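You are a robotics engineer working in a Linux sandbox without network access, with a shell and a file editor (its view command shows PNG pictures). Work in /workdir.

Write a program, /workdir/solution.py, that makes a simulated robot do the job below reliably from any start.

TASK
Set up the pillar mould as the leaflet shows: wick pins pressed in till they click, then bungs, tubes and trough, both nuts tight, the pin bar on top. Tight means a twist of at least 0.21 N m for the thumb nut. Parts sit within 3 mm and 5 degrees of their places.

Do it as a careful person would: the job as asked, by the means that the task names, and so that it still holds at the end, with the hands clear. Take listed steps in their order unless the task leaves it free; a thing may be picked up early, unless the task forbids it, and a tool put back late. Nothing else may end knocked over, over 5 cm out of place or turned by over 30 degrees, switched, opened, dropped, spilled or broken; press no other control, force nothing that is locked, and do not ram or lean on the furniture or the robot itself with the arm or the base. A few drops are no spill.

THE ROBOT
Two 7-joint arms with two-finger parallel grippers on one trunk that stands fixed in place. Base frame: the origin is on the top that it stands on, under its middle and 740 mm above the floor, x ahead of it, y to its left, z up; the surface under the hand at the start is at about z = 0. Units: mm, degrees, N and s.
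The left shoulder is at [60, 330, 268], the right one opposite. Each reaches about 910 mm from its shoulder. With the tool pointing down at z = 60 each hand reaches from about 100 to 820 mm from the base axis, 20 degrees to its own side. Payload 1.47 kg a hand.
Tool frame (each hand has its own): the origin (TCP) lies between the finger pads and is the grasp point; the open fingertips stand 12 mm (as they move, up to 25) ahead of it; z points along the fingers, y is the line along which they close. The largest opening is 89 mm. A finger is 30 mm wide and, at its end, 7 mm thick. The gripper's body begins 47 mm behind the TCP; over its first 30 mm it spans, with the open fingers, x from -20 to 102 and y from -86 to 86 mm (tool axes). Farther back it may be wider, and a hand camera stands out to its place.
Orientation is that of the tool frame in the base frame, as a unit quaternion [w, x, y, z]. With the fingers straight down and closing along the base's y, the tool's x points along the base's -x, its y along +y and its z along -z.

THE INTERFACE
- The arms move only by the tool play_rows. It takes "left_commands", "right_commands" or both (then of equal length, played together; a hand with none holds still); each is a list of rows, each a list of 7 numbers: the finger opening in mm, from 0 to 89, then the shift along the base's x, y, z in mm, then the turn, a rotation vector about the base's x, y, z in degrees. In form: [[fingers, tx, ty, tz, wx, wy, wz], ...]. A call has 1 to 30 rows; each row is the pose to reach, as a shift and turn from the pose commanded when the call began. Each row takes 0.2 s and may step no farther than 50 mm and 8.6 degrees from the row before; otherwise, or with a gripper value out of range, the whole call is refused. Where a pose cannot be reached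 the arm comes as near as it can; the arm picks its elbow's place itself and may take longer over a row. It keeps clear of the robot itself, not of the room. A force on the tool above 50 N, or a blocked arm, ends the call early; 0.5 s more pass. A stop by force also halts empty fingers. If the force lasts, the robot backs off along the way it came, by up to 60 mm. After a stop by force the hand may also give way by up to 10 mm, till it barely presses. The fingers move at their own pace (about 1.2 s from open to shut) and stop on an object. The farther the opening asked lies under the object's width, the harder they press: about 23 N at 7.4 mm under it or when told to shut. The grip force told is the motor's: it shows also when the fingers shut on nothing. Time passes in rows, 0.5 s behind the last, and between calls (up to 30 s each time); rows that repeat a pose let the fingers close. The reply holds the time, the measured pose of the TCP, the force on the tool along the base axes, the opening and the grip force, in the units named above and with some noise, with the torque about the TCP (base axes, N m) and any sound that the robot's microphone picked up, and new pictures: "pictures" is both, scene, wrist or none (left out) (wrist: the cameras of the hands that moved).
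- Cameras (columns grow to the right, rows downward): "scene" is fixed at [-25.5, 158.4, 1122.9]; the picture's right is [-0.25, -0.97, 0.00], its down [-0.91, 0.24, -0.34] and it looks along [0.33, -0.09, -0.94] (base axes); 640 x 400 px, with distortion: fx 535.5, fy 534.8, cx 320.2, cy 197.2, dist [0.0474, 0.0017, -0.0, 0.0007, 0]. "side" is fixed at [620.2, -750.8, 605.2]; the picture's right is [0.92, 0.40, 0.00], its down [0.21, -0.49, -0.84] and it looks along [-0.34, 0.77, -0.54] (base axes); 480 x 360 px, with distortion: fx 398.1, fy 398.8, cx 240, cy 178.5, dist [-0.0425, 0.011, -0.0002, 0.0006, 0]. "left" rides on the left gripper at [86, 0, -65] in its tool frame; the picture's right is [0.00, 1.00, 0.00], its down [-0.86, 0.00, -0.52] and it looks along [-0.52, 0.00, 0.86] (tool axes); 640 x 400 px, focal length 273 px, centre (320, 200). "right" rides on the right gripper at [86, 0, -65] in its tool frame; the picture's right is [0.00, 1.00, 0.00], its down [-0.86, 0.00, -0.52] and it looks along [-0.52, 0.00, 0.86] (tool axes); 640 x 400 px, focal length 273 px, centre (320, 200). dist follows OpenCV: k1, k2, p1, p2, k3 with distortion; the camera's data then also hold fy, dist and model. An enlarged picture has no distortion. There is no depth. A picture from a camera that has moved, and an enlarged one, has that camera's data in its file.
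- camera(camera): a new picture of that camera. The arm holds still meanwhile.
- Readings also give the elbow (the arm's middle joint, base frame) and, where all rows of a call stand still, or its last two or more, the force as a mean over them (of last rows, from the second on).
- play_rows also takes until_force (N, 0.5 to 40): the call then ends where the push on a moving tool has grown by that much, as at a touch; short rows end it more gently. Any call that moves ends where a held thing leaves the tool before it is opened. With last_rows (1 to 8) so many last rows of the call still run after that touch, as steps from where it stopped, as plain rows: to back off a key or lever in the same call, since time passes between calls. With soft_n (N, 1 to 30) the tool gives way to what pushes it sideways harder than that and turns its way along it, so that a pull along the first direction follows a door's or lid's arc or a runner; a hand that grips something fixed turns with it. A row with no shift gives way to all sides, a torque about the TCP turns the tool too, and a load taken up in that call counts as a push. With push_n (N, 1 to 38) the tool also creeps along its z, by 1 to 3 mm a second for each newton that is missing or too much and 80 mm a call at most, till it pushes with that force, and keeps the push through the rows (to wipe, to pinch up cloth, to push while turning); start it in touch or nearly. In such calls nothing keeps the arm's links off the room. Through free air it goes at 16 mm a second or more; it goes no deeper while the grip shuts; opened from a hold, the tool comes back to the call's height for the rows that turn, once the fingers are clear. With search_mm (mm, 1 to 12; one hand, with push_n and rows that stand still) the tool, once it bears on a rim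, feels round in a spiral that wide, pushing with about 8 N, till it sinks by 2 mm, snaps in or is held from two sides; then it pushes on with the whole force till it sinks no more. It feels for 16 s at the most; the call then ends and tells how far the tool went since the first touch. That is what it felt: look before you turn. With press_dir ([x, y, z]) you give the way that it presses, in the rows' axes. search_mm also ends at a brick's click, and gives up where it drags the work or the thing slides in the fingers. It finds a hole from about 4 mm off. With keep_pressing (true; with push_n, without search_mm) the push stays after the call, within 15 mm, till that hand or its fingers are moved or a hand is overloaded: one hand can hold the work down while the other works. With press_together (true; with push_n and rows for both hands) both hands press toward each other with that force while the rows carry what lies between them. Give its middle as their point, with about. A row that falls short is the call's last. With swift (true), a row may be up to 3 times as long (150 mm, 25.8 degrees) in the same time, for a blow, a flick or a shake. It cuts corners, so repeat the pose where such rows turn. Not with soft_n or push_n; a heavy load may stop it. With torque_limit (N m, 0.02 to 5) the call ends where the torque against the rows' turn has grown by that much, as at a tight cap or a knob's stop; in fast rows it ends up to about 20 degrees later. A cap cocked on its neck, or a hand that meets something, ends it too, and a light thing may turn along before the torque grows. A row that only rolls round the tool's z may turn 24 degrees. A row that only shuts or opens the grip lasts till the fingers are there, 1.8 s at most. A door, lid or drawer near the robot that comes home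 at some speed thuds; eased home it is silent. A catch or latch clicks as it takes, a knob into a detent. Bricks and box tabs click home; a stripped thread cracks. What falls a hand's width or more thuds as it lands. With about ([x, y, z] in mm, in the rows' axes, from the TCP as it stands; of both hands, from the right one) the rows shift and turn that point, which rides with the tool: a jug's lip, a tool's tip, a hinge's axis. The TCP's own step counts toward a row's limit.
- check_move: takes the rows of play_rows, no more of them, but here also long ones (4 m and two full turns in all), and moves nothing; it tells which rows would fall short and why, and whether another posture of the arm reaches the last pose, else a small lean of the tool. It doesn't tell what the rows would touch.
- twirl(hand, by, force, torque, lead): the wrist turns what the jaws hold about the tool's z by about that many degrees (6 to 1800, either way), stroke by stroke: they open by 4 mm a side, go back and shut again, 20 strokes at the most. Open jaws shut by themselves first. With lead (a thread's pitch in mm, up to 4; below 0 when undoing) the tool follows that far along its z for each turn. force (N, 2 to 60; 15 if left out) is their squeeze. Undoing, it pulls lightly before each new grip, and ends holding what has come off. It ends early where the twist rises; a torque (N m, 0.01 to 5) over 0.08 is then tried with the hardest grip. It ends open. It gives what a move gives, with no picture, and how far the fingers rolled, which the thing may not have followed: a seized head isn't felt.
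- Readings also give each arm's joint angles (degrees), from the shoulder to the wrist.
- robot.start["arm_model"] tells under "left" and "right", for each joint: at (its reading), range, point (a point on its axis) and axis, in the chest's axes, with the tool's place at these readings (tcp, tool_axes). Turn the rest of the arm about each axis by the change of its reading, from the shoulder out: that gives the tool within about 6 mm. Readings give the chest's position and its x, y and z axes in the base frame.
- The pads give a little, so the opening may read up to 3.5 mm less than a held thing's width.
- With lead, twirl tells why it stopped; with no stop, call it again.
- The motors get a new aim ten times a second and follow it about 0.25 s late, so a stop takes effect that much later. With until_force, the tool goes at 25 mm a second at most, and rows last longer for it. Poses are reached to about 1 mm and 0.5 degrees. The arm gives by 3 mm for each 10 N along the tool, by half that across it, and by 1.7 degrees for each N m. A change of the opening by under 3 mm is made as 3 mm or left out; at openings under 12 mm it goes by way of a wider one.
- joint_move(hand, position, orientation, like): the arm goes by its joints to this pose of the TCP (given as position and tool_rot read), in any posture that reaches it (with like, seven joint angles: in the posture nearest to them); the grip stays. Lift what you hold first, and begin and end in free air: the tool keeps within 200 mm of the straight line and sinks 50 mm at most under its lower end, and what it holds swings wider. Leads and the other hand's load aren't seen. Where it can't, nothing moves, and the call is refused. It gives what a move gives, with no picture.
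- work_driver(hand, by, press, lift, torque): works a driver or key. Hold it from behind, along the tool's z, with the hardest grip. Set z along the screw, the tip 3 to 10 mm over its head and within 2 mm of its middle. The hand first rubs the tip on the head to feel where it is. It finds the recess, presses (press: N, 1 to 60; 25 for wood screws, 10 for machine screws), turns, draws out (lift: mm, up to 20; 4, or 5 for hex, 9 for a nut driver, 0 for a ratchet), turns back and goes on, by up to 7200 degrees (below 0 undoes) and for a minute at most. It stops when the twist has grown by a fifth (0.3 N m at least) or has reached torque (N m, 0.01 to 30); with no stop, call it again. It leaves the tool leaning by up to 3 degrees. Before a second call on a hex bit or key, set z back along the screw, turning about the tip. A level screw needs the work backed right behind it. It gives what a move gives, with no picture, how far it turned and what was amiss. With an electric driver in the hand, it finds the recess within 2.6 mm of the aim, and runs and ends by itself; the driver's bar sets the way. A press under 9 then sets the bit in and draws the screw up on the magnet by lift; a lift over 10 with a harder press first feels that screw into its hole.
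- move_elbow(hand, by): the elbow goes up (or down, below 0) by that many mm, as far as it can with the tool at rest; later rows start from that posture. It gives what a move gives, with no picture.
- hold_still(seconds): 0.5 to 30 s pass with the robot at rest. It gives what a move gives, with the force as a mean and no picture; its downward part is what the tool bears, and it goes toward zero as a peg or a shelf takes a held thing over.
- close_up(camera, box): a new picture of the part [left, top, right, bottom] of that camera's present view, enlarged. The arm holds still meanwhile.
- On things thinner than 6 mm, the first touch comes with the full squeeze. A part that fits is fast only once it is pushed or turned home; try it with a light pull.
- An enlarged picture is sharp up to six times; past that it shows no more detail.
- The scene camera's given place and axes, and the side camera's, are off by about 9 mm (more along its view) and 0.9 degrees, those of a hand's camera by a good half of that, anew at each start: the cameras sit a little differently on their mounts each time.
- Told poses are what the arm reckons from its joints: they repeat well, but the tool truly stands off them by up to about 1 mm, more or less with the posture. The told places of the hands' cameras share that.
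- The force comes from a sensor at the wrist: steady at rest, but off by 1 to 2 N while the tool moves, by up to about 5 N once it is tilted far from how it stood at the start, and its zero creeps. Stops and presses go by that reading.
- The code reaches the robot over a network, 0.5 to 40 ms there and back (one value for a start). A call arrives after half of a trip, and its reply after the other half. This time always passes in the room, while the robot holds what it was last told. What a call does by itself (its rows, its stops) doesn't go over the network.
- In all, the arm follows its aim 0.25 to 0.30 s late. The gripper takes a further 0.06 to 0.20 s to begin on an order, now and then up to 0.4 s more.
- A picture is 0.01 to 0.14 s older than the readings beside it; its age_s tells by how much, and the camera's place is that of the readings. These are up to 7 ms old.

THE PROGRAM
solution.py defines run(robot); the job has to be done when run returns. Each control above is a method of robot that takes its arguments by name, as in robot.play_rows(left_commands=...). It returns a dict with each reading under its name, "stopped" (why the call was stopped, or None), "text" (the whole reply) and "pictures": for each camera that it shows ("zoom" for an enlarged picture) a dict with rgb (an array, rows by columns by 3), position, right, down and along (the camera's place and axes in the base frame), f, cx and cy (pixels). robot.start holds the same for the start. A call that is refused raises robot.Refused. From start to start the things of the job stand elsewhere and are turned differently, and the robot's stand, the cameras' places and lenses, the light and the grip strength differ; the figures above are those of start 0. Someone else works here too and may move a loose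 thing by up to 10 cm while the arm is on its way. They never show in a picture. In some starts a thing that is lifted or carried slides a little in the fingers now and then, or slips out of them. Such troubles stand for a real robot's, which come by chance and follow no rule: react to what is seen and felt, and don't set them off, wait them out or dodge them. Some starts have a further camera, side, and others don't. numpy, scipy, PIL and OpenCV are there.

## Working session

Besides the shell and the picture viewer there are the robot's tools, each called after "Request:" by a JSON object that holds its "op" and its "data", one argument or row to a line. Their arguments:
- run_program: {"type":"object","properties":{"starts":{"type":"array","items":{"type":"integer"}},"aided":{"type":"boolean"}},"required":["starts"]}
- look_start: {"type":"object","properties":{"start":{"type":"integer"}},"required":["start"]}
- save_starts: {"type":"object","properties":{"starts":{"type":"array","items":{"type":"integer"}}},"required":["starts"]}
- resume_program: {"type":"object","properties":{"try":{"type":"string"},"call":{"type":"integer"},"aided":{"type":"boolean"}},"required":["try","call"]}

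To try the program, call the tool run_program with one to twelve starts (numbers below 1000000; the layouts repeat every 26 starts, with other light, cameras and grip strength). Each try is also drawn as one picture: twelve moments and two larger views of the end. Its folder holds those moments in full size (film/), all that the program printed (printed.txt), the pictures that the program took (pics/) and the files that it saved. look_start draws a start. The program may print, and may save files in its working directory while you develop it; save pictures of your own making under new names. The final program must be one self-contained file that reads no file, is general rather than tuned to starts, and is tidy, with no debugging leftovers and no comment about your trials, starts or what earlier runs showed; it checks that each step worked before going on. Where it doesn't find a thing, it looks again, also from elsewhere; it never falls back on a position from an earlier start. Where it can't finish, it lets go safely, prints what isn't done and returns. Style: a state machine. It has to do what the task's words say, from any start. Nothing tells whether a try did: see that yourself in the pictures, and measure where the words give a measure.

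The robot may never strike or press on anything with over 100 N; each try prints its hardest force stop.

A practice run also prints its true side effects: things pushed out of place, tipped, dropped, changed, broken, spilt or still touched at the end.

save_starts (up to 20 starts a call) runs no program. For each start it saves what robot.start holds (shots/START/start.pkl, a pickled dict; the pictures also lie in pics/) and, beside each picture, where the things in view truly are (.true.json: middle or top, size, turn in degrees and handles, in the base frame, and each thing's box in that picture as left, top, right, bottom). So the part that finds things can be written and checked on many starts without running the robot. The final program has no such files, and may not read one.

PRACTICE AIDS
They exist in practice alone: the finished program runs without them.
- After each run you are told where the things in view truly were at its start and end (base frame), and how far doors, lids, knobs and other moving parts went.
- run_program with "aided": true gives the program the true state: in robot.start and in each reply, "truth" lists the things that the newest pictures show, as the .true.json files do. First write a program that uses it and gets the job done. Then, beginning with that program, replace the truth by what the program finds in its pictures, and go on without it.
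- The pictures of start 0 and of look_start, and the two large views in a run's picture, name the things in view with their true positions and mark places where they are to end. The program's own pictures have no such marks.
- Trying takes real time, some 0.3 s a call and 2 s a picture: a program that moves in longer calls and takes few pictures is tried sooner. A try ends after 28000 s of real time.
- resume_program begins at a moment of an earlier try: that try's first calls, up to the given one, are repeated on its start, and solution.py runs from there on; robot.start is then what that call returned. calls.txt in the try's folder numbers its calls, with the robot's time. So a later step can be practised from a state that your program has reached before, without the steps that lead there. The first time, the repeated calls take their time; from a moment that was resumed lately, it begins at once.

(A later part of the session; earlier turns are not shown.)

```bash
cd /workdir && cat src/e_room.py
```

```text
# ---------------------------------------------------------------- the room and the plans

def hand_boxes(opening):
    """The gripper as boxes in the tool frame that run back from it: least and most x, most y, and most z."""
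    inner, reach = opening / 2, finger_reach(opening)
    corner, behind = (np.interp(opening, [0, 28, 62, 89], values) for values in ([56, 65, 78, 87], [40, 44, 56, 68]))
    return np.array([
        [-16, 16, inner + 8, reach], [-16, 16, inner + 13, reach - 9], [-16, 16, inner + 18, reach - 38],  # fingers
        [-8, 8, (inner + 18 + corner) / 2, (reach - behind) / 2 - 12], [-8, 8, corner, 8 - behind],        # their links
        [-22, 22, 50, -47], [-38, 38, 52, -90], [-56, 0, 17, -80], [-48, 48, 48, -150],                    # the body
        [75, 108, 22, -63], [0, 108, 15, -98]]).T                                                          # the camera


HAND_CORNERS = np.array([(x, y, front) for low_x, high_x, half_y, front in (*hand_boxes(70).T, (75, 108, 22, -120))
                         for x in (low_x, high_x) for y in (-half_y, half_y)])


def hand_gaps(points, tool, opening):
    """How far each of these points, given from the TCP, stays from the gripper and from its way there."""
    low_x, high_x, half_y, front = hand_boxes(opening)
    x, y, z = np.moveaxis(points @ tool, -1, 0)[..., None]
    beyond = np.stack([np.maximum(low_x - x, x - high_x), np.abs(y) - half_y, np.maximum(z - front, -300 - z)])
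    return (np.linalg.norm(np.maximum(beyond, 0), axis=0) + np.minimum(beyond.max(0), 0)).min(-1)


def hand_clearance(points, place, tool, opening):
    return float(hand_gaps(points - place, tool, opening).min(initial=99))


def hand_depths(tool, opening):
    """How far the fingertips, and the rest of the gripper, reach under the TCP."""
    low_x, high_x, _, front = hand_boxes(opening)
    depths = -front * tool[2, 2] - np.minimum(low_x * tool[2, 0], high_x * tool[2, 0])
    return depths[0], depths[3:].max()


def grasp_path(thing, tool):
    """The TCP's places on its way to grip a thing: at carrying height, just over it, and at the grip."""
    kind = thing.kind
    grip = thing.point(z=kind.tip) - tool @ [-19 * tool[2, 0], 0, finger_reach(kind.gap)]
    over = grip + max(30, kind.height - kind.tip + 14) * UP
    return np.array([over + tool[:, 2] * max(CARRY_HEIGHT - over[2], 0) / tool[2, 2], over, grip])


def load_clearance(points, thing, tool):
    """How far these points stay from a thing that is drawn away along a leaning tool."""
    high, over, grip = grasp_path(thing, tool)
    points = points[:, None] - (np.linspace(over, high, 16) - grip)
    beside, under = np.maximum(thing.outline_distance(points), 0), np.minimum(points[..., 2] - thing.centre[2], 0)
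    return float(np.hypot(beside, under).min(initial=99))


class Room:
    """What is known of the table: the mould, the loose things, the leaflet and the wall."""

    def __init__(self, hands):
        self.hands, self.base, self.block, self.leaflet = hands, None, None, None
        self.edge, self.loose, self.fitted = COLUMNS[0, 1] + 170, [], set()

    def seated(self, kind, slot, foot=None):
        return Thing(self.base.point(slot, kind.seat if foot is None else foot), self.base.yaw, kind)

    def ahead(self, kind):
        """The room as it will be when this kind's turn comes."""
        room, earlier = copy(self), ORDER[:ORDER.index(kind)]
        room.fitted = {(other, slot) for other in earlier for slot in other.slots}
        room.loose = [thing for thing in self.loose if thing.kind not in earlier]
        return room

    def standing(self):
        """Everything on the table but the leaflet."""
        mould = [self.seated(kind, slot) for kind, slots in ((POST, STUDS), (SOCKET, SOCKETS)) for slot in slots]
        return [thing for thing in (self.base, self.block, *mould, *(self.seated(*part) for part in self.fitted), *self.loose) if thing]

    def missing(self, kind):
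        """How many things of this kind are neither on the mould nor known to lie anywhere."""
        return len(kind.slots) - sum(thing.kind is kind for thing in self.standing())

    def accounts_for(self, found):
        """Whether what was taken for a thing is one that is known, the trough's rim, print on the leaflet, or rests on nothing."""
        others, middle = self.standing(), found.middle()
        offset = middle - self.leaflet_point(0, middle[2])
        printed = middle[2] > 10 and abs(offset @ heading(self.leaflet.yaw)) < 230 and -20 < offset @ heading(self.leaflet.yaw + 90) < 12
        rim = found.kind is PIN and 7 < middle[2] < 17 and self.base.outline_distance(middle) > 0 and any(
            other.kind is TROUGH and other.outline_distance(middle) < 20 and abs(wrap(other.yaw - found.yaw, 180)) < 12 for other in others)
        under = found.surface() if isinstance(found, Fallen) else found.surface() * [1, 1, 0] + found.centre[2] * UP
        borne = under[:, 2].min() < 7 or any(((other.outline_distance(under) < 14) & (under[:, 2] < other.surface()[:, 2].max() + 7)).any()
                                             for other in others)
        known = any(other.kind is found.kind and apart(other.middle(), middle) < 15 for other in others)
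        return known or rim or not borne or printed and not found.kind.long

    def leaflet_point(self, along, z):
        """A point on the leaflet's face, which leans back from its lower edge."""
        return self.leaflet.point(along, z, LEAFLET.width / 2 - 0.65 * z)

    def floor(self, place):
        """The height of the flat top that is under this place."""
        tops = [other.point(z=other.kind.height)[2] for other in self.standing() if other.kind.long and other.outline_distance(place) < 0]
        return max([top for top in tops if top < place[2] + 2], default=0.0)

    def settled(self, pin, pointing):
        """A lying pin as found, made level where it lies on a flat top, and turned to the way it is known to point."""
        middle, axis = pin.middle(), pin.axis
        level = self.floor(middle + 2 * UP) + PIN.width / 2
        if abs(pin.tilt() - 90) < 2.5 and middle[2] < level + 3:
            middle, axis = at(middle, level), heading(pin.yaw)
        axis = axis if axis @ pointing >= 0 else -axis
        return Fallen(middle - PIN.height / 2 * axis, bearing(axis), PIN, axis, min(axis @ pointing, 1.0))

    def obstacles(self, thing, known_as=None, within=230):
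        """Points on all that stands near this thing, but for itself and what it is threaded on."""
        points = [other.surface() for other in self.standing() if other is not known_as and (
            other.kind.long or other in self.loose or isinstance(thing, Fallen)
            or apart(other.centre, thing.centre) > max(thing.kind.width / 2 - 2, 3))]
        ring = heading(np.arange(0, 360, 12.0))
        for z in np.arange(10, 350, 20.0):
            points += [at(column, z) + (54 if 20 < z < 190 else 66) * ring for column in COLUMNS]
            points.append(z * UP + (52 if z < 120 else 30) * ring)
        along, z = (grid.ravel() for grid in np.meshgrid(np.arange(-150, 151, 15.0), np.arange(5, 350, 25.0)))
        points += [np.c_[thing.centre[0] + along, np.full(len(z), self.edge + WALL_GAP), z], np.c_[np.full(len(z), BACK_WALL), thing.centre[1] + along, z]]
        points.append(self.leaflet_point(*(grid.reshape(-1, 1) for grid in np.meshgrid(np.linspace(-220, 220, 45), np.linspace(0, 235, 24)))))
        points = np.vstack(points)
        return points[thing.outline_distance(points) < within]

    def arm_is_clear(self, hand, joints, corners=HAND_CORNERS):
        """Whether the arm at these angles keeps off the walls, the mast and the other arm's resting place."""
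        points, axes, tcp, tool = hand.chain.forward(joints)
        housings = np.vstack([points[[3, 5]] + 85 * np.abs(axes[[3, 5]]), tcp - 290 * tool[:, 2]]) + 50
        extremes = np.vstack([housings, tcp + corners @ tool.T])[:, :2]
        line = np.vstack([np.linspace(points[3], points[5], 5), points[6], tcp - 70 * tool[:, 2]])
        other = COLUMNS[(1 + hand.side) // 2]
        return ((extremes + 12 < [BACK_WALL, self.edge + WALL_GAP]).all()
                and np.hypot(line[:, 0], line[:, 1]).min() > 105 and np.hypot(*(line - other)[:, :2].T).min() > 245)

    def wrist_is_clear(self, hand, place, tool, obstacles):
        """Whether the wrist and forearm of a leaning hand keep off the table and these points."""
        points, axes, _, _ = hand.chain.forward(hand.posture(place, tool))
        balls = np.vstack([np.linspace(points[5], points[3], 6), points[5] + np.outer([-50, 50], axes[5]), place - 250 * tool[:, 2]])
        return min(balls[:, 2].min(), np.linalg.norm(obstacles[:, None] - balls, axis=-1).min(initial=99)) > 66

    def admits(self, hand, place, tool, corners=HAND_CORNERS):
        """Whether the arm can take this pose, with room for its elbow to swing aside where it is tightly folded."""
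        joints = hand.posture(place, tool)
        if joints is None or abs(joints[6]) > 162 or joints[3] < 38 or not self.arm_is_clear(hand, joints, corners):
            return False
        elbow = hand.chain.forward(joints)[0][3]
        sway = heading(bearing(elbow - hand.shoulder) + np.linspace(-1, 1, 9) * np.interp(joints[3], [168, 176], [0, 40]))
        return (hand.shoulder + apart(elbow, hand.shoulder) * sway)[:, 1].max() + 110 < self.edge + WALL_GAP

    def staging(self, hand, place, tool):
        """The nearest place from which the arm can swing freely, or None."""
        outward = hand.azimuth(place)
        shifts = [(length * (1 + abs(np.sin(np.radians(way)))), length * heading(outward + way))
                  for length in range(30, 300, 30) for way in range(0, 360, 30)]
        for _, shift in [(0, 0)] + sorted(shifts, key=lambda one: one[0]):
            spot = place + shift
            if (spot[0] > 150 and min(apart(spot, column) for column in COLUMNS) > 265
                    and apart(spot, hand.shoulder) < 620
                    and all(self.admits(hand, place + share * shift, tool) for share in (1, 0.7, 0.5, 0.3)[:1 + 3 * np.any(shift)])):
                return spot
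        return None

    def outlook(self, hand, outward, radius=380.0, lean=-15.0):
        """A pose high over the table, turned outward by this much or as nearly as the room allows."""
        for angle in sorted(range(-80, 75, 5), key=lambda angle: abs(angle - outward)):
            angle *= hand.side
            place, tool = at(hand.shoulder + radius * heading(angle), 380), attitude(angle + 180, lean)
            if self.admits(hand, place, tool):
                break
        return place, tool


@dataclass
class Plan:
    """Which hand takes which thing, how its tool stands at both ends, and how much room that leaves."""
    hand: Hand
    thing: Thing
    lean: float
    yaw: float
    end_yaw: float
    room: float
    spot: Thing = None      # where the thing is set down on the way; None where it goes to the mould

    @property
    def end_lean(self):
        return self.lean


@dataclass
class Rescue(Plan):
    """A plan for a fallen thing, which the hand grips low down and tips toward upright."""
    grip: np.ndarray = None
    opening: float = 0.0
    tipping: float = 0.0
    drop: np.ndarray = None     # the TCP's place when the thing or a finger meets what it is put on
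    slot: float = None          # the socket that a pin goes to

    @property
    def end_lean(self):
        return self.lean + self.tipping


@dataclass
class Shove(Plan):
    """A plan to push a thing into the open with the shut fingers, or to draw it there by its top."""
    start: np.ndarray = None
    stroke: np.ndarray = None
    on_top: bool = False


class Planner:
    """Chooses grips that keep the hand clear of everything, and a stop on the way where one is needed."""
    LEAST, FAIR, AMPLE = 2.0, 6.0, 14.0
    LEANS = (0.0, -15.0, 15.0, -30.0, 30.0, 40.0)

    LOWEST = {PIN: -2.0, BUNG: 72.0}    # how low the foot of a held part is taken, where that is not its seat

    def __init__(self, room, refused):
        self.room, self.refused = room, refused

    def was_refused(self, hand, thing, lean, yaw, within=25):
        return any(hand is who and lean == how and apart(thing.middle(), where) < 15 and abs(wrap(yaw - way)) < within
                   for who, how, where, way in self.refused)

    def stance(self, hand, thing, lean, yaws, points):
        """The roomiest of these yaws at which the hand reaches the thing, as (room, yaw), or None."""
        if not 70 < apart(thing.centre, hand.shoulder) < 740:
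            return None
        ranked = []
        for yaw in yaws:
            if not self.was_refused(hand, thing, lean, yaw, 10):
                tool = attitude(yaw, lean)
                free = hand_clearance(points, grasp_path(thing, tool)[2], tool, thing.kind.opening)
                room = min(self.AMPLE, free, load_clearance(points, thing, tool) if lean and thing in self.room.loose else 99)
                ranked.append((room + 0.3 * min(free, 19) - 0.02 * abs(wrap(yaw - hand.azimuth(thing.centre) - 180)), room, yaw))
        for _, room, yaw in sorted(ranked, reverse=True):
            tool = attitude(yaw, lean)
            high, over, grip = grasp_path(thing, tool)
            if (room >= self.LEAST and all(self.room.admits(hand, place, tool) for place in (grip, high, over, (over + high) / 2))
                    and self.room.staging(hand, high, tool) is not None):
                return room, yaw
        return None

    def vantages(self, place):
        """A hand, and three of its poses from which it sees this place from well apart."""
        best = (0.0, None, ())
        for hand in sorted(self.room.hands, key=lambda hand: abs(apart(place, hand.shoulder) - 330)):
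            poses = []
            for yaw, back in product(hand.azimuth(place) + 180 + np.arange(-140, 141, 20), (110, 200, 20)):
                spot, tool = at(place - back * heading(yaw), CARRY_HEIGHT), attitude(yaw)
                eye = spot + tool @ CAMERA_AT
                if (min(apart(point, column) for point in np.linspace(place, eye, 12) for column in COLUMNS) > 65
                        and min(apart(spot, column) for column in COLUMNS) > 200 and np.hypot(*spot[:2]) > 150
                        and self.room.admits(hand, spot, tool) and self.room.staging(hand, spot, tool) is not None):
                    poses.append((spot, tool, eye, abs(back - 110) + 0.1 * abs(apart(spot, hand.shoulder) - 380)))
            for trio in combinations(poses, 3):
                spread = min(250, *(apart(a[2], b[2]) for a, b in combinations(trio, 2))) - 0.2 * sum(one[3] for one in trio)
                best = max(best, (spread, hand, [one[:2] for one in trio]), key=lambda choice: choice[0])
            if best[0] > 190:
                break
        return best[1:]

    def on_mould(self, thing):
        """A plan to grip a thing that is on the mould."""
        ways = (0, 180) if thing.kind.long else (30, -30, 150, -150)
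        for hand in sorted(self.room.hands, key=lambda hand: abs(apart(thing.centre, hand.shoulder) - 380)):
            stance = self.stance(hand, thing, 0.0, [thing.yaw + way for way in ways], np.zeros((0, 3)))
            if stance:
                return Plan(hand, thing, 0.0, stance[1], stance[1], stance[0])
        raise Stuck("the mould is out of reach")

    def leans(self, kind):
        return self.LEANS[:3] if kind.long else self.LEANS

    def pick_yaws(self, thing):
        if thing.kind is PIN:
            return [thing.yaw + way for way in range(0, 360, 15) if abs(wrap(way, 180)) > 20]
        return [thing.yaw, thing.yaw + 180] if thing.kind.long else list(range(0, 360, 15))

    def direct(self, thing, slot, known_as=None):
        """The best plan that takes the thing straight to its place on the mould, or None."""
        kind, plans = thing.kind, []
        target = self.room.seated(kind, slot, self.LOWEST.get(kind))
        here = self.room.obstacles(thing, known_as or thing)
        there = self.room.obstacles(target) if not kind.long else np.zeros((0, 3))
        ways = (0, 180) if kind.long else (30, -30, 150, -150) if kind is not NUT else (60, -60, 120, -120)
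        for lean in self.leans(kind) if kind is PIN or kind.long else (0.0,):
            for hand in self.room.hands:
                pick = self.stance(hand, thing, lean, self.pick_yaws(thing), here)
                fit = pick and self.stance(hand, target, lean, [target.yaw + way for way in ways], there)
                if pick and not kind.long and (not fit or fit[0] < self.FAIR):
                    fit = self.stance(hand, target, lean, target.yaw + np.arange(0, 360, 15), there)
                if fit:
                    plans.append(Plan(hand, thing, lean, pick[1], fit[1], pick[0]))
            if any(plan.room >= self.FAIR for plan in plans):
                break
        return max(plans, default=None, key=lambda plan: plan.room - 0.02 * max(
            apart(place, plan.hand.shoulder) for place in (thing.centre, target.centre)))

    def spots(self, thing, margin=20):
        """Free places on the table for this thing to stand, the nearest first."""
        base = self.room.base
        spots = [Thing(base.point(along, 0, across), base.yaw, thing.kind)
                 for along in range(-450, 451, 25) for across in range(-240, 241, 15)]
        fallen = [other for other in self.room.loose if isinstance(other, Fallen) and other is not thing]
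        for spot in sorted(spots, key=lambda spot: apart(spot.centre, thing.middle())):
            if (130 < spot.centre[0] < 540 and min(apart(spot.centre, column) for column in COLUMNS) > 250
                    and spot.surface()[:, 1].max() < self.room.edge - 60 - margin
                    and all(spot.outline_distance(other.surface()).min() > 80 for other in fallen)
                    and spot.outline_distance(self.room.obstacles(spot, thing)).min(initial=99) > margin):
                yield spot

    def landings(self, hand, thing, lean):
        """Free places where this hand can stand the thing, each with the tool's yaw there."""
        for spot in self.spots(thing):
            drop = self.stance(hand, spot, lean, self.pick_yaws(spot), self.room.obstacles(spot, thing))
            if drop and drop[0] >= self.FAIR:
                yield spot, drop[1]

    def relay(self, thing, slot, least):
        """A plan that sets the thing down where it can be taken to the mould when its turn comes, or None."""
        here = self.room.obstacles(thing, thing)
        later = Planner(self.room.ahead(thing.kind), self.refused) if thing.kind.long else self
        for lean in self.leans(thing.kind):
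            for hand in sorted(self.room.hands, key=lambda hand: apart(thing.centre, hand.shoulder)):
                pick = self.stance(hand, thing, lean, self.pick_yaws(thing), here)
                for spot, yaw in self.landings(hand, thing, lean) if pick and pick[0] >= least else ():
                    onward = later.direct(spot, slot, thing)
                    if onward and onward.room >= self.FAIR + 4:
                        return Plan(hand, thing, lean, pick[1], yaw, pick[0], spot)
        return None

    def make_room(self, kind):
        """A plan that moves a long thing which the growing mould would put out of reach, or None."""
        for thing in self.room.loose:
            if thing.kind.long and ORDER.index(thing.kind) > ORDER.index(kind):
                plan = Planner(self.room.ahead(thing.kind), self.refused).direct(thing, 0.0)
                if not plan or plan.room < self.FAIR:
                    plan = self.relay(thing, 0.0, self.FAIR if kind in (PIN, BUNG) else self.LEAST)
                    if plan:
                        return plan
        return None

    def plan(self, kind, slot):
        """The best way to bring a thing of this kind to this place on the mould, or None."""
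        target = self.room.seated(kind, slot)
        things = sorted((thing for thing in self.room.loose if thing.kind is kind and not isinstance(thing, Fallen)),
                        key=lambda thing: apart(thing.centre, target.centre))
        best = None
        for thing in things:
            plan = self.direct(thing, slot)
            if plan and (not best or plan.room - abs(plan.lean) > best.room - abs(best.lean)):
                best = plan
            if best and best.room >= self.AMPLE and not best.lean:
                break
        if kind is PIN or best and best.room >= self.FAIR:
            return best
        leasts = (self.FAIR,) if best else (self.FAIR, self.LEAST)
        return next(filter(None, (self.relay(thing, slot, least) for least in leasts for thing in things)), best)
```

```bash
cd /workdir && cat src/e_upright.py src/a_geometry.py
```

```text
class Rescuer(Planner):
    """Plans for things that have fallen: stand them up, or first lay them where there is room for that."""
    STATIONS = {PIN: (105, 118, 90, 67, 40, 25, 12), BUNG: (3,), TUBE: (62, 45, 75, 25), NUT: (18,)}    # where along it a part is gripped
    SINKS = {PIN: (12, 8, 5), BUNG: (13, 8, 3, -1.5), TUBE: (13, 8, 3, -2), NUT: (12, 8, 2, -2)}    # how far the fingertips go under that
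    TIPPINGS = {PIN: (0,), BUNG: (12, 28), TUBE: (0,), NUT: (0, 10)}                            # how far from upright it may be left

    def turns(self, thing):
        """Ways to hold and tip the thing, as (cost, yaw, lean, tipping, whether that raises it)."""
        tilt, kind = thing.tilt(), thing.kind
        across = [(thing.yaw, 1), (thing.yaw + 180, -1)]
        every = [(yaw, way) for yaw in range(0, 360, 20) for way in (1, -1)]
        amounts = [(0, 85), (4, 70)] if tilt > 135 else [(short / 4, max(tilt - short, 0)) for short in self.TIPPINGS[kind]]
        for lean in (35, 25, 15, 0, -15, -30, -45, -55) + (45, 8, -8) * (kind is PIN):
            for (yaw, way), (cost, amount) in product(every if tilt > 160 else across, amounts):
                end = lean + way * amount
                if -66 < end < 60 and (thing.sure > 0.7 or kind is not PIN):
                    yield cost + max(abs(lean + 8), abs(end + 8)) / 5 - 9, yaw, lean, way * amount, True
            for yaw, way in every[::2] if kind in BORES else across:
                askew = abs(wrap(yaw - thing.yaw, 180)) * (tilt < 160)
                yield 25 + abs(lean) / 4 + 0.1 * askew, yaw, lean, way * (tilt - 90) * (kind is PIN), False

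    def is_firm(self, thing, pad, tool, raises):
        """Whether the pads have enough of the thing when its gripped point is at this place from the fingertips."""
        if thing.kind is PIN:
            shaft = pad + np.arange(-30, 30)[:, None] * (thing.axis @ tool)
            return np.count_nonzero((np.abs(shaft[:, 0]) < 15) & (shaft[:, 2] < 0)) > 13
        return abs(pad[0]) < 12.5 and pad[2] < -3 or not (pad[0] or raises)

    def grips(self, thing):
        """Plans without a hand or an end for every grip that clears the things round it, the best first."""
        kind, points, ranked = thing.kind, self.room.obstacles(thing, thing, 180), []
        for side in (thing, thing.end_for_end()) if kind is TUBE else (thing,):
            for (cost, yaw, lean, tipping, raises), station in product(self.turns(side), self.STATIONS[kind]):
                if raises and station < {PIN: 85, TUBE: 40}.get(kind, 0):
                    continue
                tool, point = attitude(yaw, lean), side.point(z=station)
                deepest = max(point[2] - self.room.floor(point) - 1.5, 2)
                cost += abs(station - (self.STATIONS[kind][0] if raises else kind.height / 2)) / 8
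                sinks = {min(sink, deepest) for sink in self.SINKS[kind]}
                for sink, play, slide in product(sinks, (14, 8), (0, -7, 7) if kind in BORES else (0,)):
                    inset, opening = sink / (abs(tool[2, 0]) - tool[2, 2]), kind.width + play
                    pad = np.array([np.sign(lean) * (15 - inset), 0, -inset]) + slide * heading(yaw) @ tool
                    grip = point - tool @ (pad + [0, 0, finger_reach(kind.width)])
                    if self.is_firm(side, pad, tool, raises) and grip[2] - hand_depths(tool, opening)[1] > 8:
                        room = min(hand_clearance(points[points[:, 2] > point[2] - sink + 0.5], grip, tool, opening), 10)
                        if room >= 1.5:
                            ranked.append((cost - room + (abs(slide) - play - sink) / 2,
                                           Rescue(None, side, lean, yaw, 0.0, room, None, grip, opening, tipping)))
        return [plan for _, plan in sorted(ranked, key=lambda one: one[0])]

    def allows(self, hand, place, tool, points):
        """Whether the hand can come straight down to this pose."""
        high = at(place, CARRY_HEIGHT)
        return (all(self.room.admits(hand, spot, tool, np.zeros(3)) for spot in (place, high))
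                and min(hand_clearance(points, place + rise * UP, tool, 20) for rise in (40, 70, 100)) > 0
                and (tool[2, 2] < -0.95 or self.room.wrist_is_clear(hand, place, tool, points))
                and self.room.staging(hand, high, tool) is not None)

    def moved(self, plan, tool):
        """The held thing with the TCP at the origin and the tool turned to this attitude."""
        spin = tool @ attitude(plan.yaw, plan.lean).T
        return Fallen(spin @ (plan.thing.centre - plan.grip), bearing(spin @ plan.thing.axis), plan.thing.kind, spin @ plan.thing.axis)

    def into_socket(self, plan):
        for slot in sorted((slot for slot in SOCKETS if (PIN, slot) not in self.room.fitted), key=abs):
            target = self.room.seated(PIN, slot)
            points = self.room.obstacles(target, None, 400)
            for way in (90, -90, 70, -70, 110, -110, 50, -50, 130, -130, 30, -30, 150, -150):
                tool = attitude(target.yaw + way, plan.end_lean)
                place = target.centre - self.moved(plan, tool).centre
                if hand_clearance(points, place, tool, PIN.opening) > self.FAIR and self.allows(plan.hand, place, tool, points):
                    return replace(plan, end_yaw=target.yaw + way, slot=slot)
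        return None

    def onto_rest(self, plan, known_as):
        """A plan that lays the pin across a long thing, where the fingers can get a deep enough grip to raise it."""
        rests = [other for other in (self.room.block, *self.room.loose) if other.kind.long]
        places = [(rest, share * min(rest.kind.length - 60, 200), rest.yaw + way) for share, way, rest in
                  product((0.1, -0.1, 0.3, -0.3, 0.5, -0.5), (90, -90, 60, -60, 120, -120), rests)]
        for rest, along, yaw in sorted(places, key=lambda one: abs(wrap(one[2] - one[0].yaw - 90, 180)) - one[0].kind.width / 4):
            middle = rest.point(along, rest.kind.height + PIN.width / 2)
            laid = Fallen(middle - PIN.height / 2 * heading(yaw), yaw, PIN, heading(yaw), 1.0)
            points, end_yaw = self.room.obstacles(laid, known_as, 400), yaw + plan.yaw - plan.thing.yaw
            tool, above = attitude(end_yaw, plan.end_lean), points[points[:, 2] > middle[2] - 1.5]
            drop = middle - self.moved(plan, tool).middle()
            if (laid.outline_distance(above).min() > 20 and hand_clearance(above, drop, tool, plan.opening + 6) > self.FAIR
                    and hand_clearance(points, drop + 2 * UP, tool, plan.opening) > 0 and self.allows(plan.hand, drop, tool, points)):
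                room = copy(self.room)
                room.loose = [other for other in room.loose if other is not known_as] + [laid]
                if Rescuer(room, self.refused).rescue(laid, onward=True):
                    return replace(plan, end_yaw=end_yaw, spot=laid, drop=drop)
        return None

    def onto_table(self, plan, known_as):
        hand = plan.hand
        tried = [where for _, _, where, _ in self.refused] + [known_as.middle()]
        within_reach = (spot for spot in self.spots(known_as, 50) if 200 < apart(spot.centre, hand.shoulder) < 560
                        and (plan.tipping or min(apart(spot.centre, where) for where in tried) > 70))
        for spot in islice(within_reach, 0, 60, 3):
            points, outward = self.room.obstacles(spot, known_as, 400), hand.azimuth(spot.centre)
            aligned = outward + 180 if plan.tipping else outward + plan.yaw - plan.thing.yaw
            for yaw in aligned + np.array([0, 35, -35, 70, -70]):
                tool = attitude(yaw, plan.end_lean)
                held, (tips, body) = self.moved(plan, tool), hand_depths(tool, plan.opening)
                drop = at(spot.centre - held.middle(), max(tips, -held.surface()[:, 2].min()))
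                if (drop[2] - body > 6 and hand_clearance(points, drop, tool, plan.opening) > self.FAIR
                        and self.allows(hand, drop, tool, points)):
                    return replace(plan, end_yaw=yaw, spot=spot, drop=drop)
        return None

    def rescue(self, thing, onward=False):
        """The best plan for this fallen thing, or None; onward asks for one that takes a pin straight to a socket."""
        points, failed = self.room.obstacles(thing, thing, 400), Counter()
        hands = sorted(self.room.hands, key=lambda hand: abs(apart(thing.middle(), hand.shoulder) - 380))
        for grip, hand in product(self.grips(thing), hands):
            tool, attempt = attitude(grip.yaw, grip.lean), (hand, round(grip.yaw), grip.lean, grip.tipping)
            raised = self.moved(grip, attitude(0, grip.end_lean)).tilt() < 1
            if (failed[attempt] < 2 and (raised and grip.room > 4 or not onward) and apart(grip.grip, hand.shoulder) < 760
                    and not self.was_refused(hand, thing, grip.lean, grip.yaw)):
                failed[attempt] += 1
                plan = replace(grip, hand=hand)
                if self.allows(hand, plan.grip, tool, points):
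                    plan = self.onto_table(plan, thing) if thing.kind is not PIN else self.into_socket(plan) if raised else self.onto_rest(plan, thing)
                    if plan:
                        return plan
        return None

    def clear_round(self, thing):
        """A plan that takes away a part which stands close by a fallen thing, or None."""
        close = (other for other in self.room.loose if other.kind is not PIN and not isinstance(other, Fallen)
                 and other.outline_distance(thing.middle()) > 0 and other.outline_distance(thing.surface()).min() < 32)
        return next(filter(None, (self.relay(other, other.kind.slots[0], self.LEAST) for other in close)), None)

    def openings(self, thing, points):
        """Strokes that take the thing, or the leading end of a pin, to where there is more room, as (cost, bearing, length)."""
        under = points[(thing.outline_distance(points) < 0) & (points[:, 2] < thing.middle()[2] + 10), 2]
        level = max(thing.body()[:, 2].min() + 3, under.max(initial=0) + 1)
        beside = points[points[:, 2] > level]
        least = min(thing.outline_distance(beside).min(initial=0), 0) - 1.5
        for way in np.r_[0:360:20, thing.yaw + np.arange(0, 360, 90)]:
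            lengthwise = thing.kind is PIN and abs(wrap(way - thing.yaw, 180)) < 10
            front = Thing(thing.middle() + 50 * heading(way), way, PIN) if lengthwise else thing
            for length in range(5, 200 if lengthwise else 80, 5):
                shifted, place = beside - length * heading(way), front.middle() + length * heading(way)
                if thing.outline_distance(shifted).min(initial=0) < least or place[1] < self.room.edge - 1150:
                    break
                if length in (20, 35, 55, 75, 105, 135, 165, 195) and place[0] > 40:
                    rooms = [(part.outline_distance(shifted) - 0.15 * np.minimum(beside[:, 2], 150)).min(initial=45) for part in (thing, front)]
                    yield 0.1 * length - 0.3 * rooms[0] - 0.7 * rooms[1], way, length

    def contacts(self, thing):
        """Ways to set the fingers to a thing, as (cost, twist from the stroke, lean, station on it, offset aside, overlap)."""
        shares = (0.5, 0.15, 0.85) if isinstance(thing, Fallen) and thing.kind in FLANKS else (0.5,)
        overlaps = (0,) if thing.kind is PIN else (0, 10, 22)
        for twist, lean, share, overlap in product(range(0, 360, 45), (0, 20, -20, 38, -38, -55), shares, overlaps):
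            cost = abs(lean) / 6 + 4 * bool(twist % 180) + 12 * abs(share - 0.5) + 1.2 * overlap
            broadside = thing.kind is PIN and twist % 180 == 90 and not lean
            for aside in (0, 5, -5, 10, -10, 14, -14) if broadside else (0,):
                yield cost + abs(aside) / 3 - 10 * broadside, twist, lean, share * thing.kind.height, aside, overlap

    def shove(self, thing):
        """The best plan that moves a thing which cannot be gripped toward the open, or None."""
        points, body = self.room.obstacles(thing, thing, 400), thing.body()
        near = points[thing.outline_distance(points) < 260]
        hands = sorted(self.room.hands, key=lambda hand: abs(apart(thing.middle(), hand.shoulder) - 380))
        options = product(sorted(self.openings(thing, near))[:60], self.contacts(thing))
        barred = set()
        for (_, way, length), (_, twist, lean, station, aside, overlap) in sorted(options, key=lambda pair: pair[0][0] + pair[1][0]):
            yaw, forward, point = way + twist, heading(way), thing.point(z=station)
            tool = attitude(yaw, lean)
            tip = tool @ [15 * np.sign(lean), 0, finger_reach(0)]
            lane = body[np.abs((body - point) @ heading(way + 90) - aside) < 8 + abs(aside)]
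            back = ((point - lane) @ forward).max() + 3 + 9 * abs(tool[:, 1] @ forward) + 16 * abs(tool[:, 0] @ forward) * (not lean) - overlap
            low = max(self.room.floor(point) + 0.5, lane[:, 2].min() + 0.2 * thing.kind.width - 0.5)
            start = at(point - back * forward + aside * heading(way + 90), low) - tip
            starts = start + np.arange(0, 36 if overlap else 1, 3.0)[:, None] * UP
            free = hand_gaps(body - starts[:, None], tool, 0).min(1) > (-3 if overlap else 1)
            start = starts[free.argmax()]
            stroke = (min(length, 28) if free.argmax() else length + 3) * forward
            higher = near[near[:, 2] > start[2] + tip[2] - 0.3]
            if free.any() and start[2] - hand_depths(tool, 0)[1] > 8 and all(
                    hand_clearance(higher, place, tool, 0) > 1.5 for place in np.linspace(start, start + stroke, 3 + length // 20)):
                for hand in hands:
                    attempt = hand, round(yaw % 360 / 10), lean, length > 75
                    if attempt not in barred and not self.was_refused(hand, thing, lean, yaw):
                        barred.add(attempt)
                        if all(self.allows(hand, place, tool, points) for place in (start, start + stroke)):
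                            return Shove(hand, thing, lean, yaw, yaw, 0.0, None, start, stroke, bool(free.argmax()))
        return None
"""Sets up the pillar mould: pins, bungs, tubes, trough, nuts and pin bar, in that order.

Both hand cameras are calibrated on the mould's sockets, the table is surveyed, and a state
machine then fetches each part, fits it and checks it. Lengths are in mm, angles in degrees.
"""
import re
from collections import Counter
from copy import copy
from dataclasses import dataclass, replace
from functools import partial
from itertools import chain, combinations, cycle, islice, product

import cv2
import numpy as np
from scipy.ndimage import gaussian_filter, maximum_filter
from scipy.optimize import least_squares
from scipy.spatial.transform import Rotation

UP = np.array([0.0, 0.0, 1.0])
TOOL_DOWN = np.diag([-1.0, 1.0, -1.0])
CAMERA_AT = np.array([86.0, 0.0, -65.0])
CAMERA_AXES = np.array([[0.0, 1.0, 0.0], [-0.8561, 0.0, -0.5168], [-0.5168, 0.0, 0.8561]])
PICTURE, FOCAL = np.array([640, 400]), 273.0
COLUMNS = np.array([[60.0, 330.0, 0.0], [60.0, -330.0, 0.0]])
CARRY_HEIGHT = 285.0
BACK_WALL, WALL_GAP = 725.0, 22.0    # the wall ahead, and the gap between the table's left edge and the wall there


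# ---------------------------------------------------------------- geometry

def turn(vector):
    return Rotation.from_rotvec(vector, degrees=True).as_matrix()


def turn_of(matrix):
    return Rotation.from_matrix(matrix).as_rotvec(degrees=True)


def heading(degrees):
    angle = np.radians(degrees)
    return np.stack([np.cos(angle), np.sin(angle), np.zeros_like(angle)], -1)


def bearing(vector):
    return float(np.degrees(np.arctan2(vector[1], vector[0])))


def wrap(degrees, period=360.0):
    return (degrees + period / 2) % period - period / 2


def at(point, z):
    return np.array([point[0], point[1], z], float)


def apart(a, b):
    return float(np.hypot(a[0] - b[0], a[1] - b[1]))


def unit(vectors):
    return vectors / (np.linalg.norm(vectors, axis=-1, keepdims=True) + 1e-9)


def attitude(yaw, lean=0.0):
    """Fingers down, the camera looking toward yaw; a lean tips the fingers that way too."""
    return turn([0, 0, yaw]) @ turn([0, -lean, 0]) @ TOOL_DOWN


def yaw_of(tool):
    return bearing(tool[:, 1]) - 90


def finger_reach(gap):
    """How far the fingertips stand ahead of the TCP."""
    return float(np.interp(gap, [0, 12, 26, 40, 60, 75, 89], [24.4, 25.3, 25.1, 24.0, 20.9, 17.0, 12.0]))


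@dataclass(eq=False)
class Pose:
    """Where something stands: the middle of its foot, and the direction of its length."""
    centre: np.ndarray
    yaw: float = 0.0

    def point(self, along=0.0, z=0.0, across=0.0):
        return self.centre + along * heading(self.yaw) + across * heading(self.yaw + 90) + z * UP


# ---------------------------------------------------------------- the parts

def bright(colours):
    return colours[..., 0].copy()


def dark(colours):
    return -colours[..., 0]


def warm(colours):
    return (colours[..., 0] - colours[..., 2]) / (colours.sum(-1) + 30)


def ruddy(colours):
    return (colours[..., 0] - colours[..., 1]) / (colours.sum(-1) + 30)


@dataclass(frozen=True)
class Marks:
    """A row of level circles by which a thing is measured; shade falls outward across their rims."""
    places: tuple
    z: float
    radius: float
    shade: object


@dataclass(frozen=True, eq=False)
class Kind:
    """A thing's size and marks, how it is gripped and where it goes on the mould."""
    name: str
    length: float
    width: float
    height: float
    marks: Marks = None
    tip: float = 0.0        # the fingertips' height over its foot
    opening: float = 0.0    # of the fingers, before the grip
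    gap: float = 0.0        # what the fingers read when they hold it
    slots: tuple = ()       # its places along the base
    above: float = 0.0      # the height of its foot just before it meets the mould
    seat: float = 0.0       # the height of its foot when it is home

    @property
    def long(self):
        return self.length > self.width


SOCKETS, STUDS, MIDDLE = (-100.0, -50.0, 0.0, 50.0, 100.0), (-160.0, 160.0), (0.0,)
BASE = Kind("base", 360, 90, 12, Marks(SOCKETS, 22, 5.3, bright))
POST, SOCKET = Kind("post", 15, 15, 126), Kind("socket", 11, 11, 22)
LEAFLET = Kind("leaflet", 425, 24, 0)
BLOCK = Kind("block", 200, 39, 28, Marks((-80.0, -40.0, 0.0, 40.0, 80.0), 28, 2.7, dark))
PIN = Kind("pin", 4, 4, 135, None, 77.3, 24, 4, SOCKETS, 28, 12.5)
BUNG = Kind("bung", 34, 34, 20, Marks(MIDDLE, 20, 2.25, dark), 8.8, 42, 21, SOCKETS, 152, 12)
TUBE = Kind("tube", 32, 32, 90, Marks(MIDDLE, 90, 14, dark), 67.3, 48, 31, SOCKETS, 156, 16)
TROUGH = Kind("trough", 350, 52, 16, Marks(SOCKETS, 3.8, 11.6, warm), 3.6, 61, 52, MIDDLE, 155, 106)
NUT = Kind("nut", 30, 30, 24, Marks(MIDDLE, 24, 3.7, dark), 12.2, 46, 29, STUDS, 132, 111)
BAR = Kind("bar", 260, 18, 16, Marks(SOCKETS, 16, 3.4, dark), 4.5, 27, 18, MIDDLE, 154, 122)
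ORDER = (PIN, BUNG, TUBE, TROUGH, NUT, BAR)
LYING_TUBE = Kind("lying tube", 90, 22, 24)
PIN_FOOT = 6.0
RIMS = {PIN: ((0, 2), (135, 2)), BUNG: ((0, 17), (4, 17), (20, 10.5)), TUBE: ((0, 16), (90, 16)),
        NUT: ((0, 8.2), (12, 14.8), (24, 14.8))}    # the height and radius of the circles that span each round part
FLANGES = Marks(SOCKETS, 16, 17, ruddy)


@dataclass(eq=False)
class Thing(Pose):
    kind: Kind = None

    def middle(self):
        return self.point(z=self.kind.height / 2)

    def outline_distance(self, points):
        """How far these points lie outside its footprint."""
        offset = np.asarray(points, float)[..., :2] - self.centre[:2]
        if not self.kind.long:
            return np.linalg.norm(offset, axis=-1) - self.kind.width / 2
        beyond = np.abs(offset @ heading(self.yaw + np.array([0, 90]))[:, :2].T) - [self.kind.length / 2, self.kind.width / 2]
        return np.linalg.norm(np.maximum(beyond, 0), axis=-1) + np.minimum(beyond.max(-1), 0)

    def surface(self):
        """Points on its top and down its sides."""
        length, width, height = self.kind.length, self.kind.width, self.kind.height
        if self.kind.long:
            grid = np.meshgrid(*(np.linspace(-size / 2, size / 2, int(size / 9) + 2) for size in (length, width)))
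            return self.point(grid[0].reshape(-1, 1), height, grid[1].reshape(-1, 1))
        ring = width / 2 * heading(np.linspace(0, 360, int(width / 2.5) + 4, endpoint=False))
        return np.vstack([self.point(z=z) + ring for z in np.arange(height, 5, -20)] + [self.point(z=height)])

    def body(self):
        """Points all over it, down to its foot."""
        return np.vstack([self.surface() - share * min(self.kind.height, 20) * UP for share in (0, 0.45, 0.9)])


@dataclass(eq=False)
class Fallen(Thing):
    """A round part that does not stand upright; its axis runs from its foot to its top."""
    axis: np.ndarray = None
    sure: float = 0.0       # from 0 to 1: how well a pin's point has been told from its foot

    def point(self, along=0.0, z=0.0, across=0.0):
        return self.centre + z * self.axis

    def tilt(self):
        return float(np.degrees(np.arccos(np.clip(self.axis[2], -1, 1))))

    def end_for_end(self):
        return Fallen(self.point(z=self.kind.height), self.yaw + 180, self.kind, -self.axis, self.sure)

    def outline_distance(self, points):
        offset, run = (np.asarray(points, float) - self.centre)[..., :2], self.kind.height * self.axis[:2]
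        share = np.clip(offset @ run / (run @ run + 1e-6), 0, 1)
        return np.linalg.norm(offset - share[..., None] * run, axis=-1) - self.kind.width / 2

    def surface(self):
        side = heading(self.yaw + 90)
        ring = heading(np.arange(0, 360, 30.0))[:, :2] @ np.array([side, np.cross(self.axis, side)])
        heights, radii = np.array(RIMS[self.kind]).T
        return np.vstack([self.point(z=z) + np.interp(z, heights, radii) * ring
                          for z in np.linspace(0, self.kind.height, int(self.kind.height / 6) + 2)])

    body = surface
```

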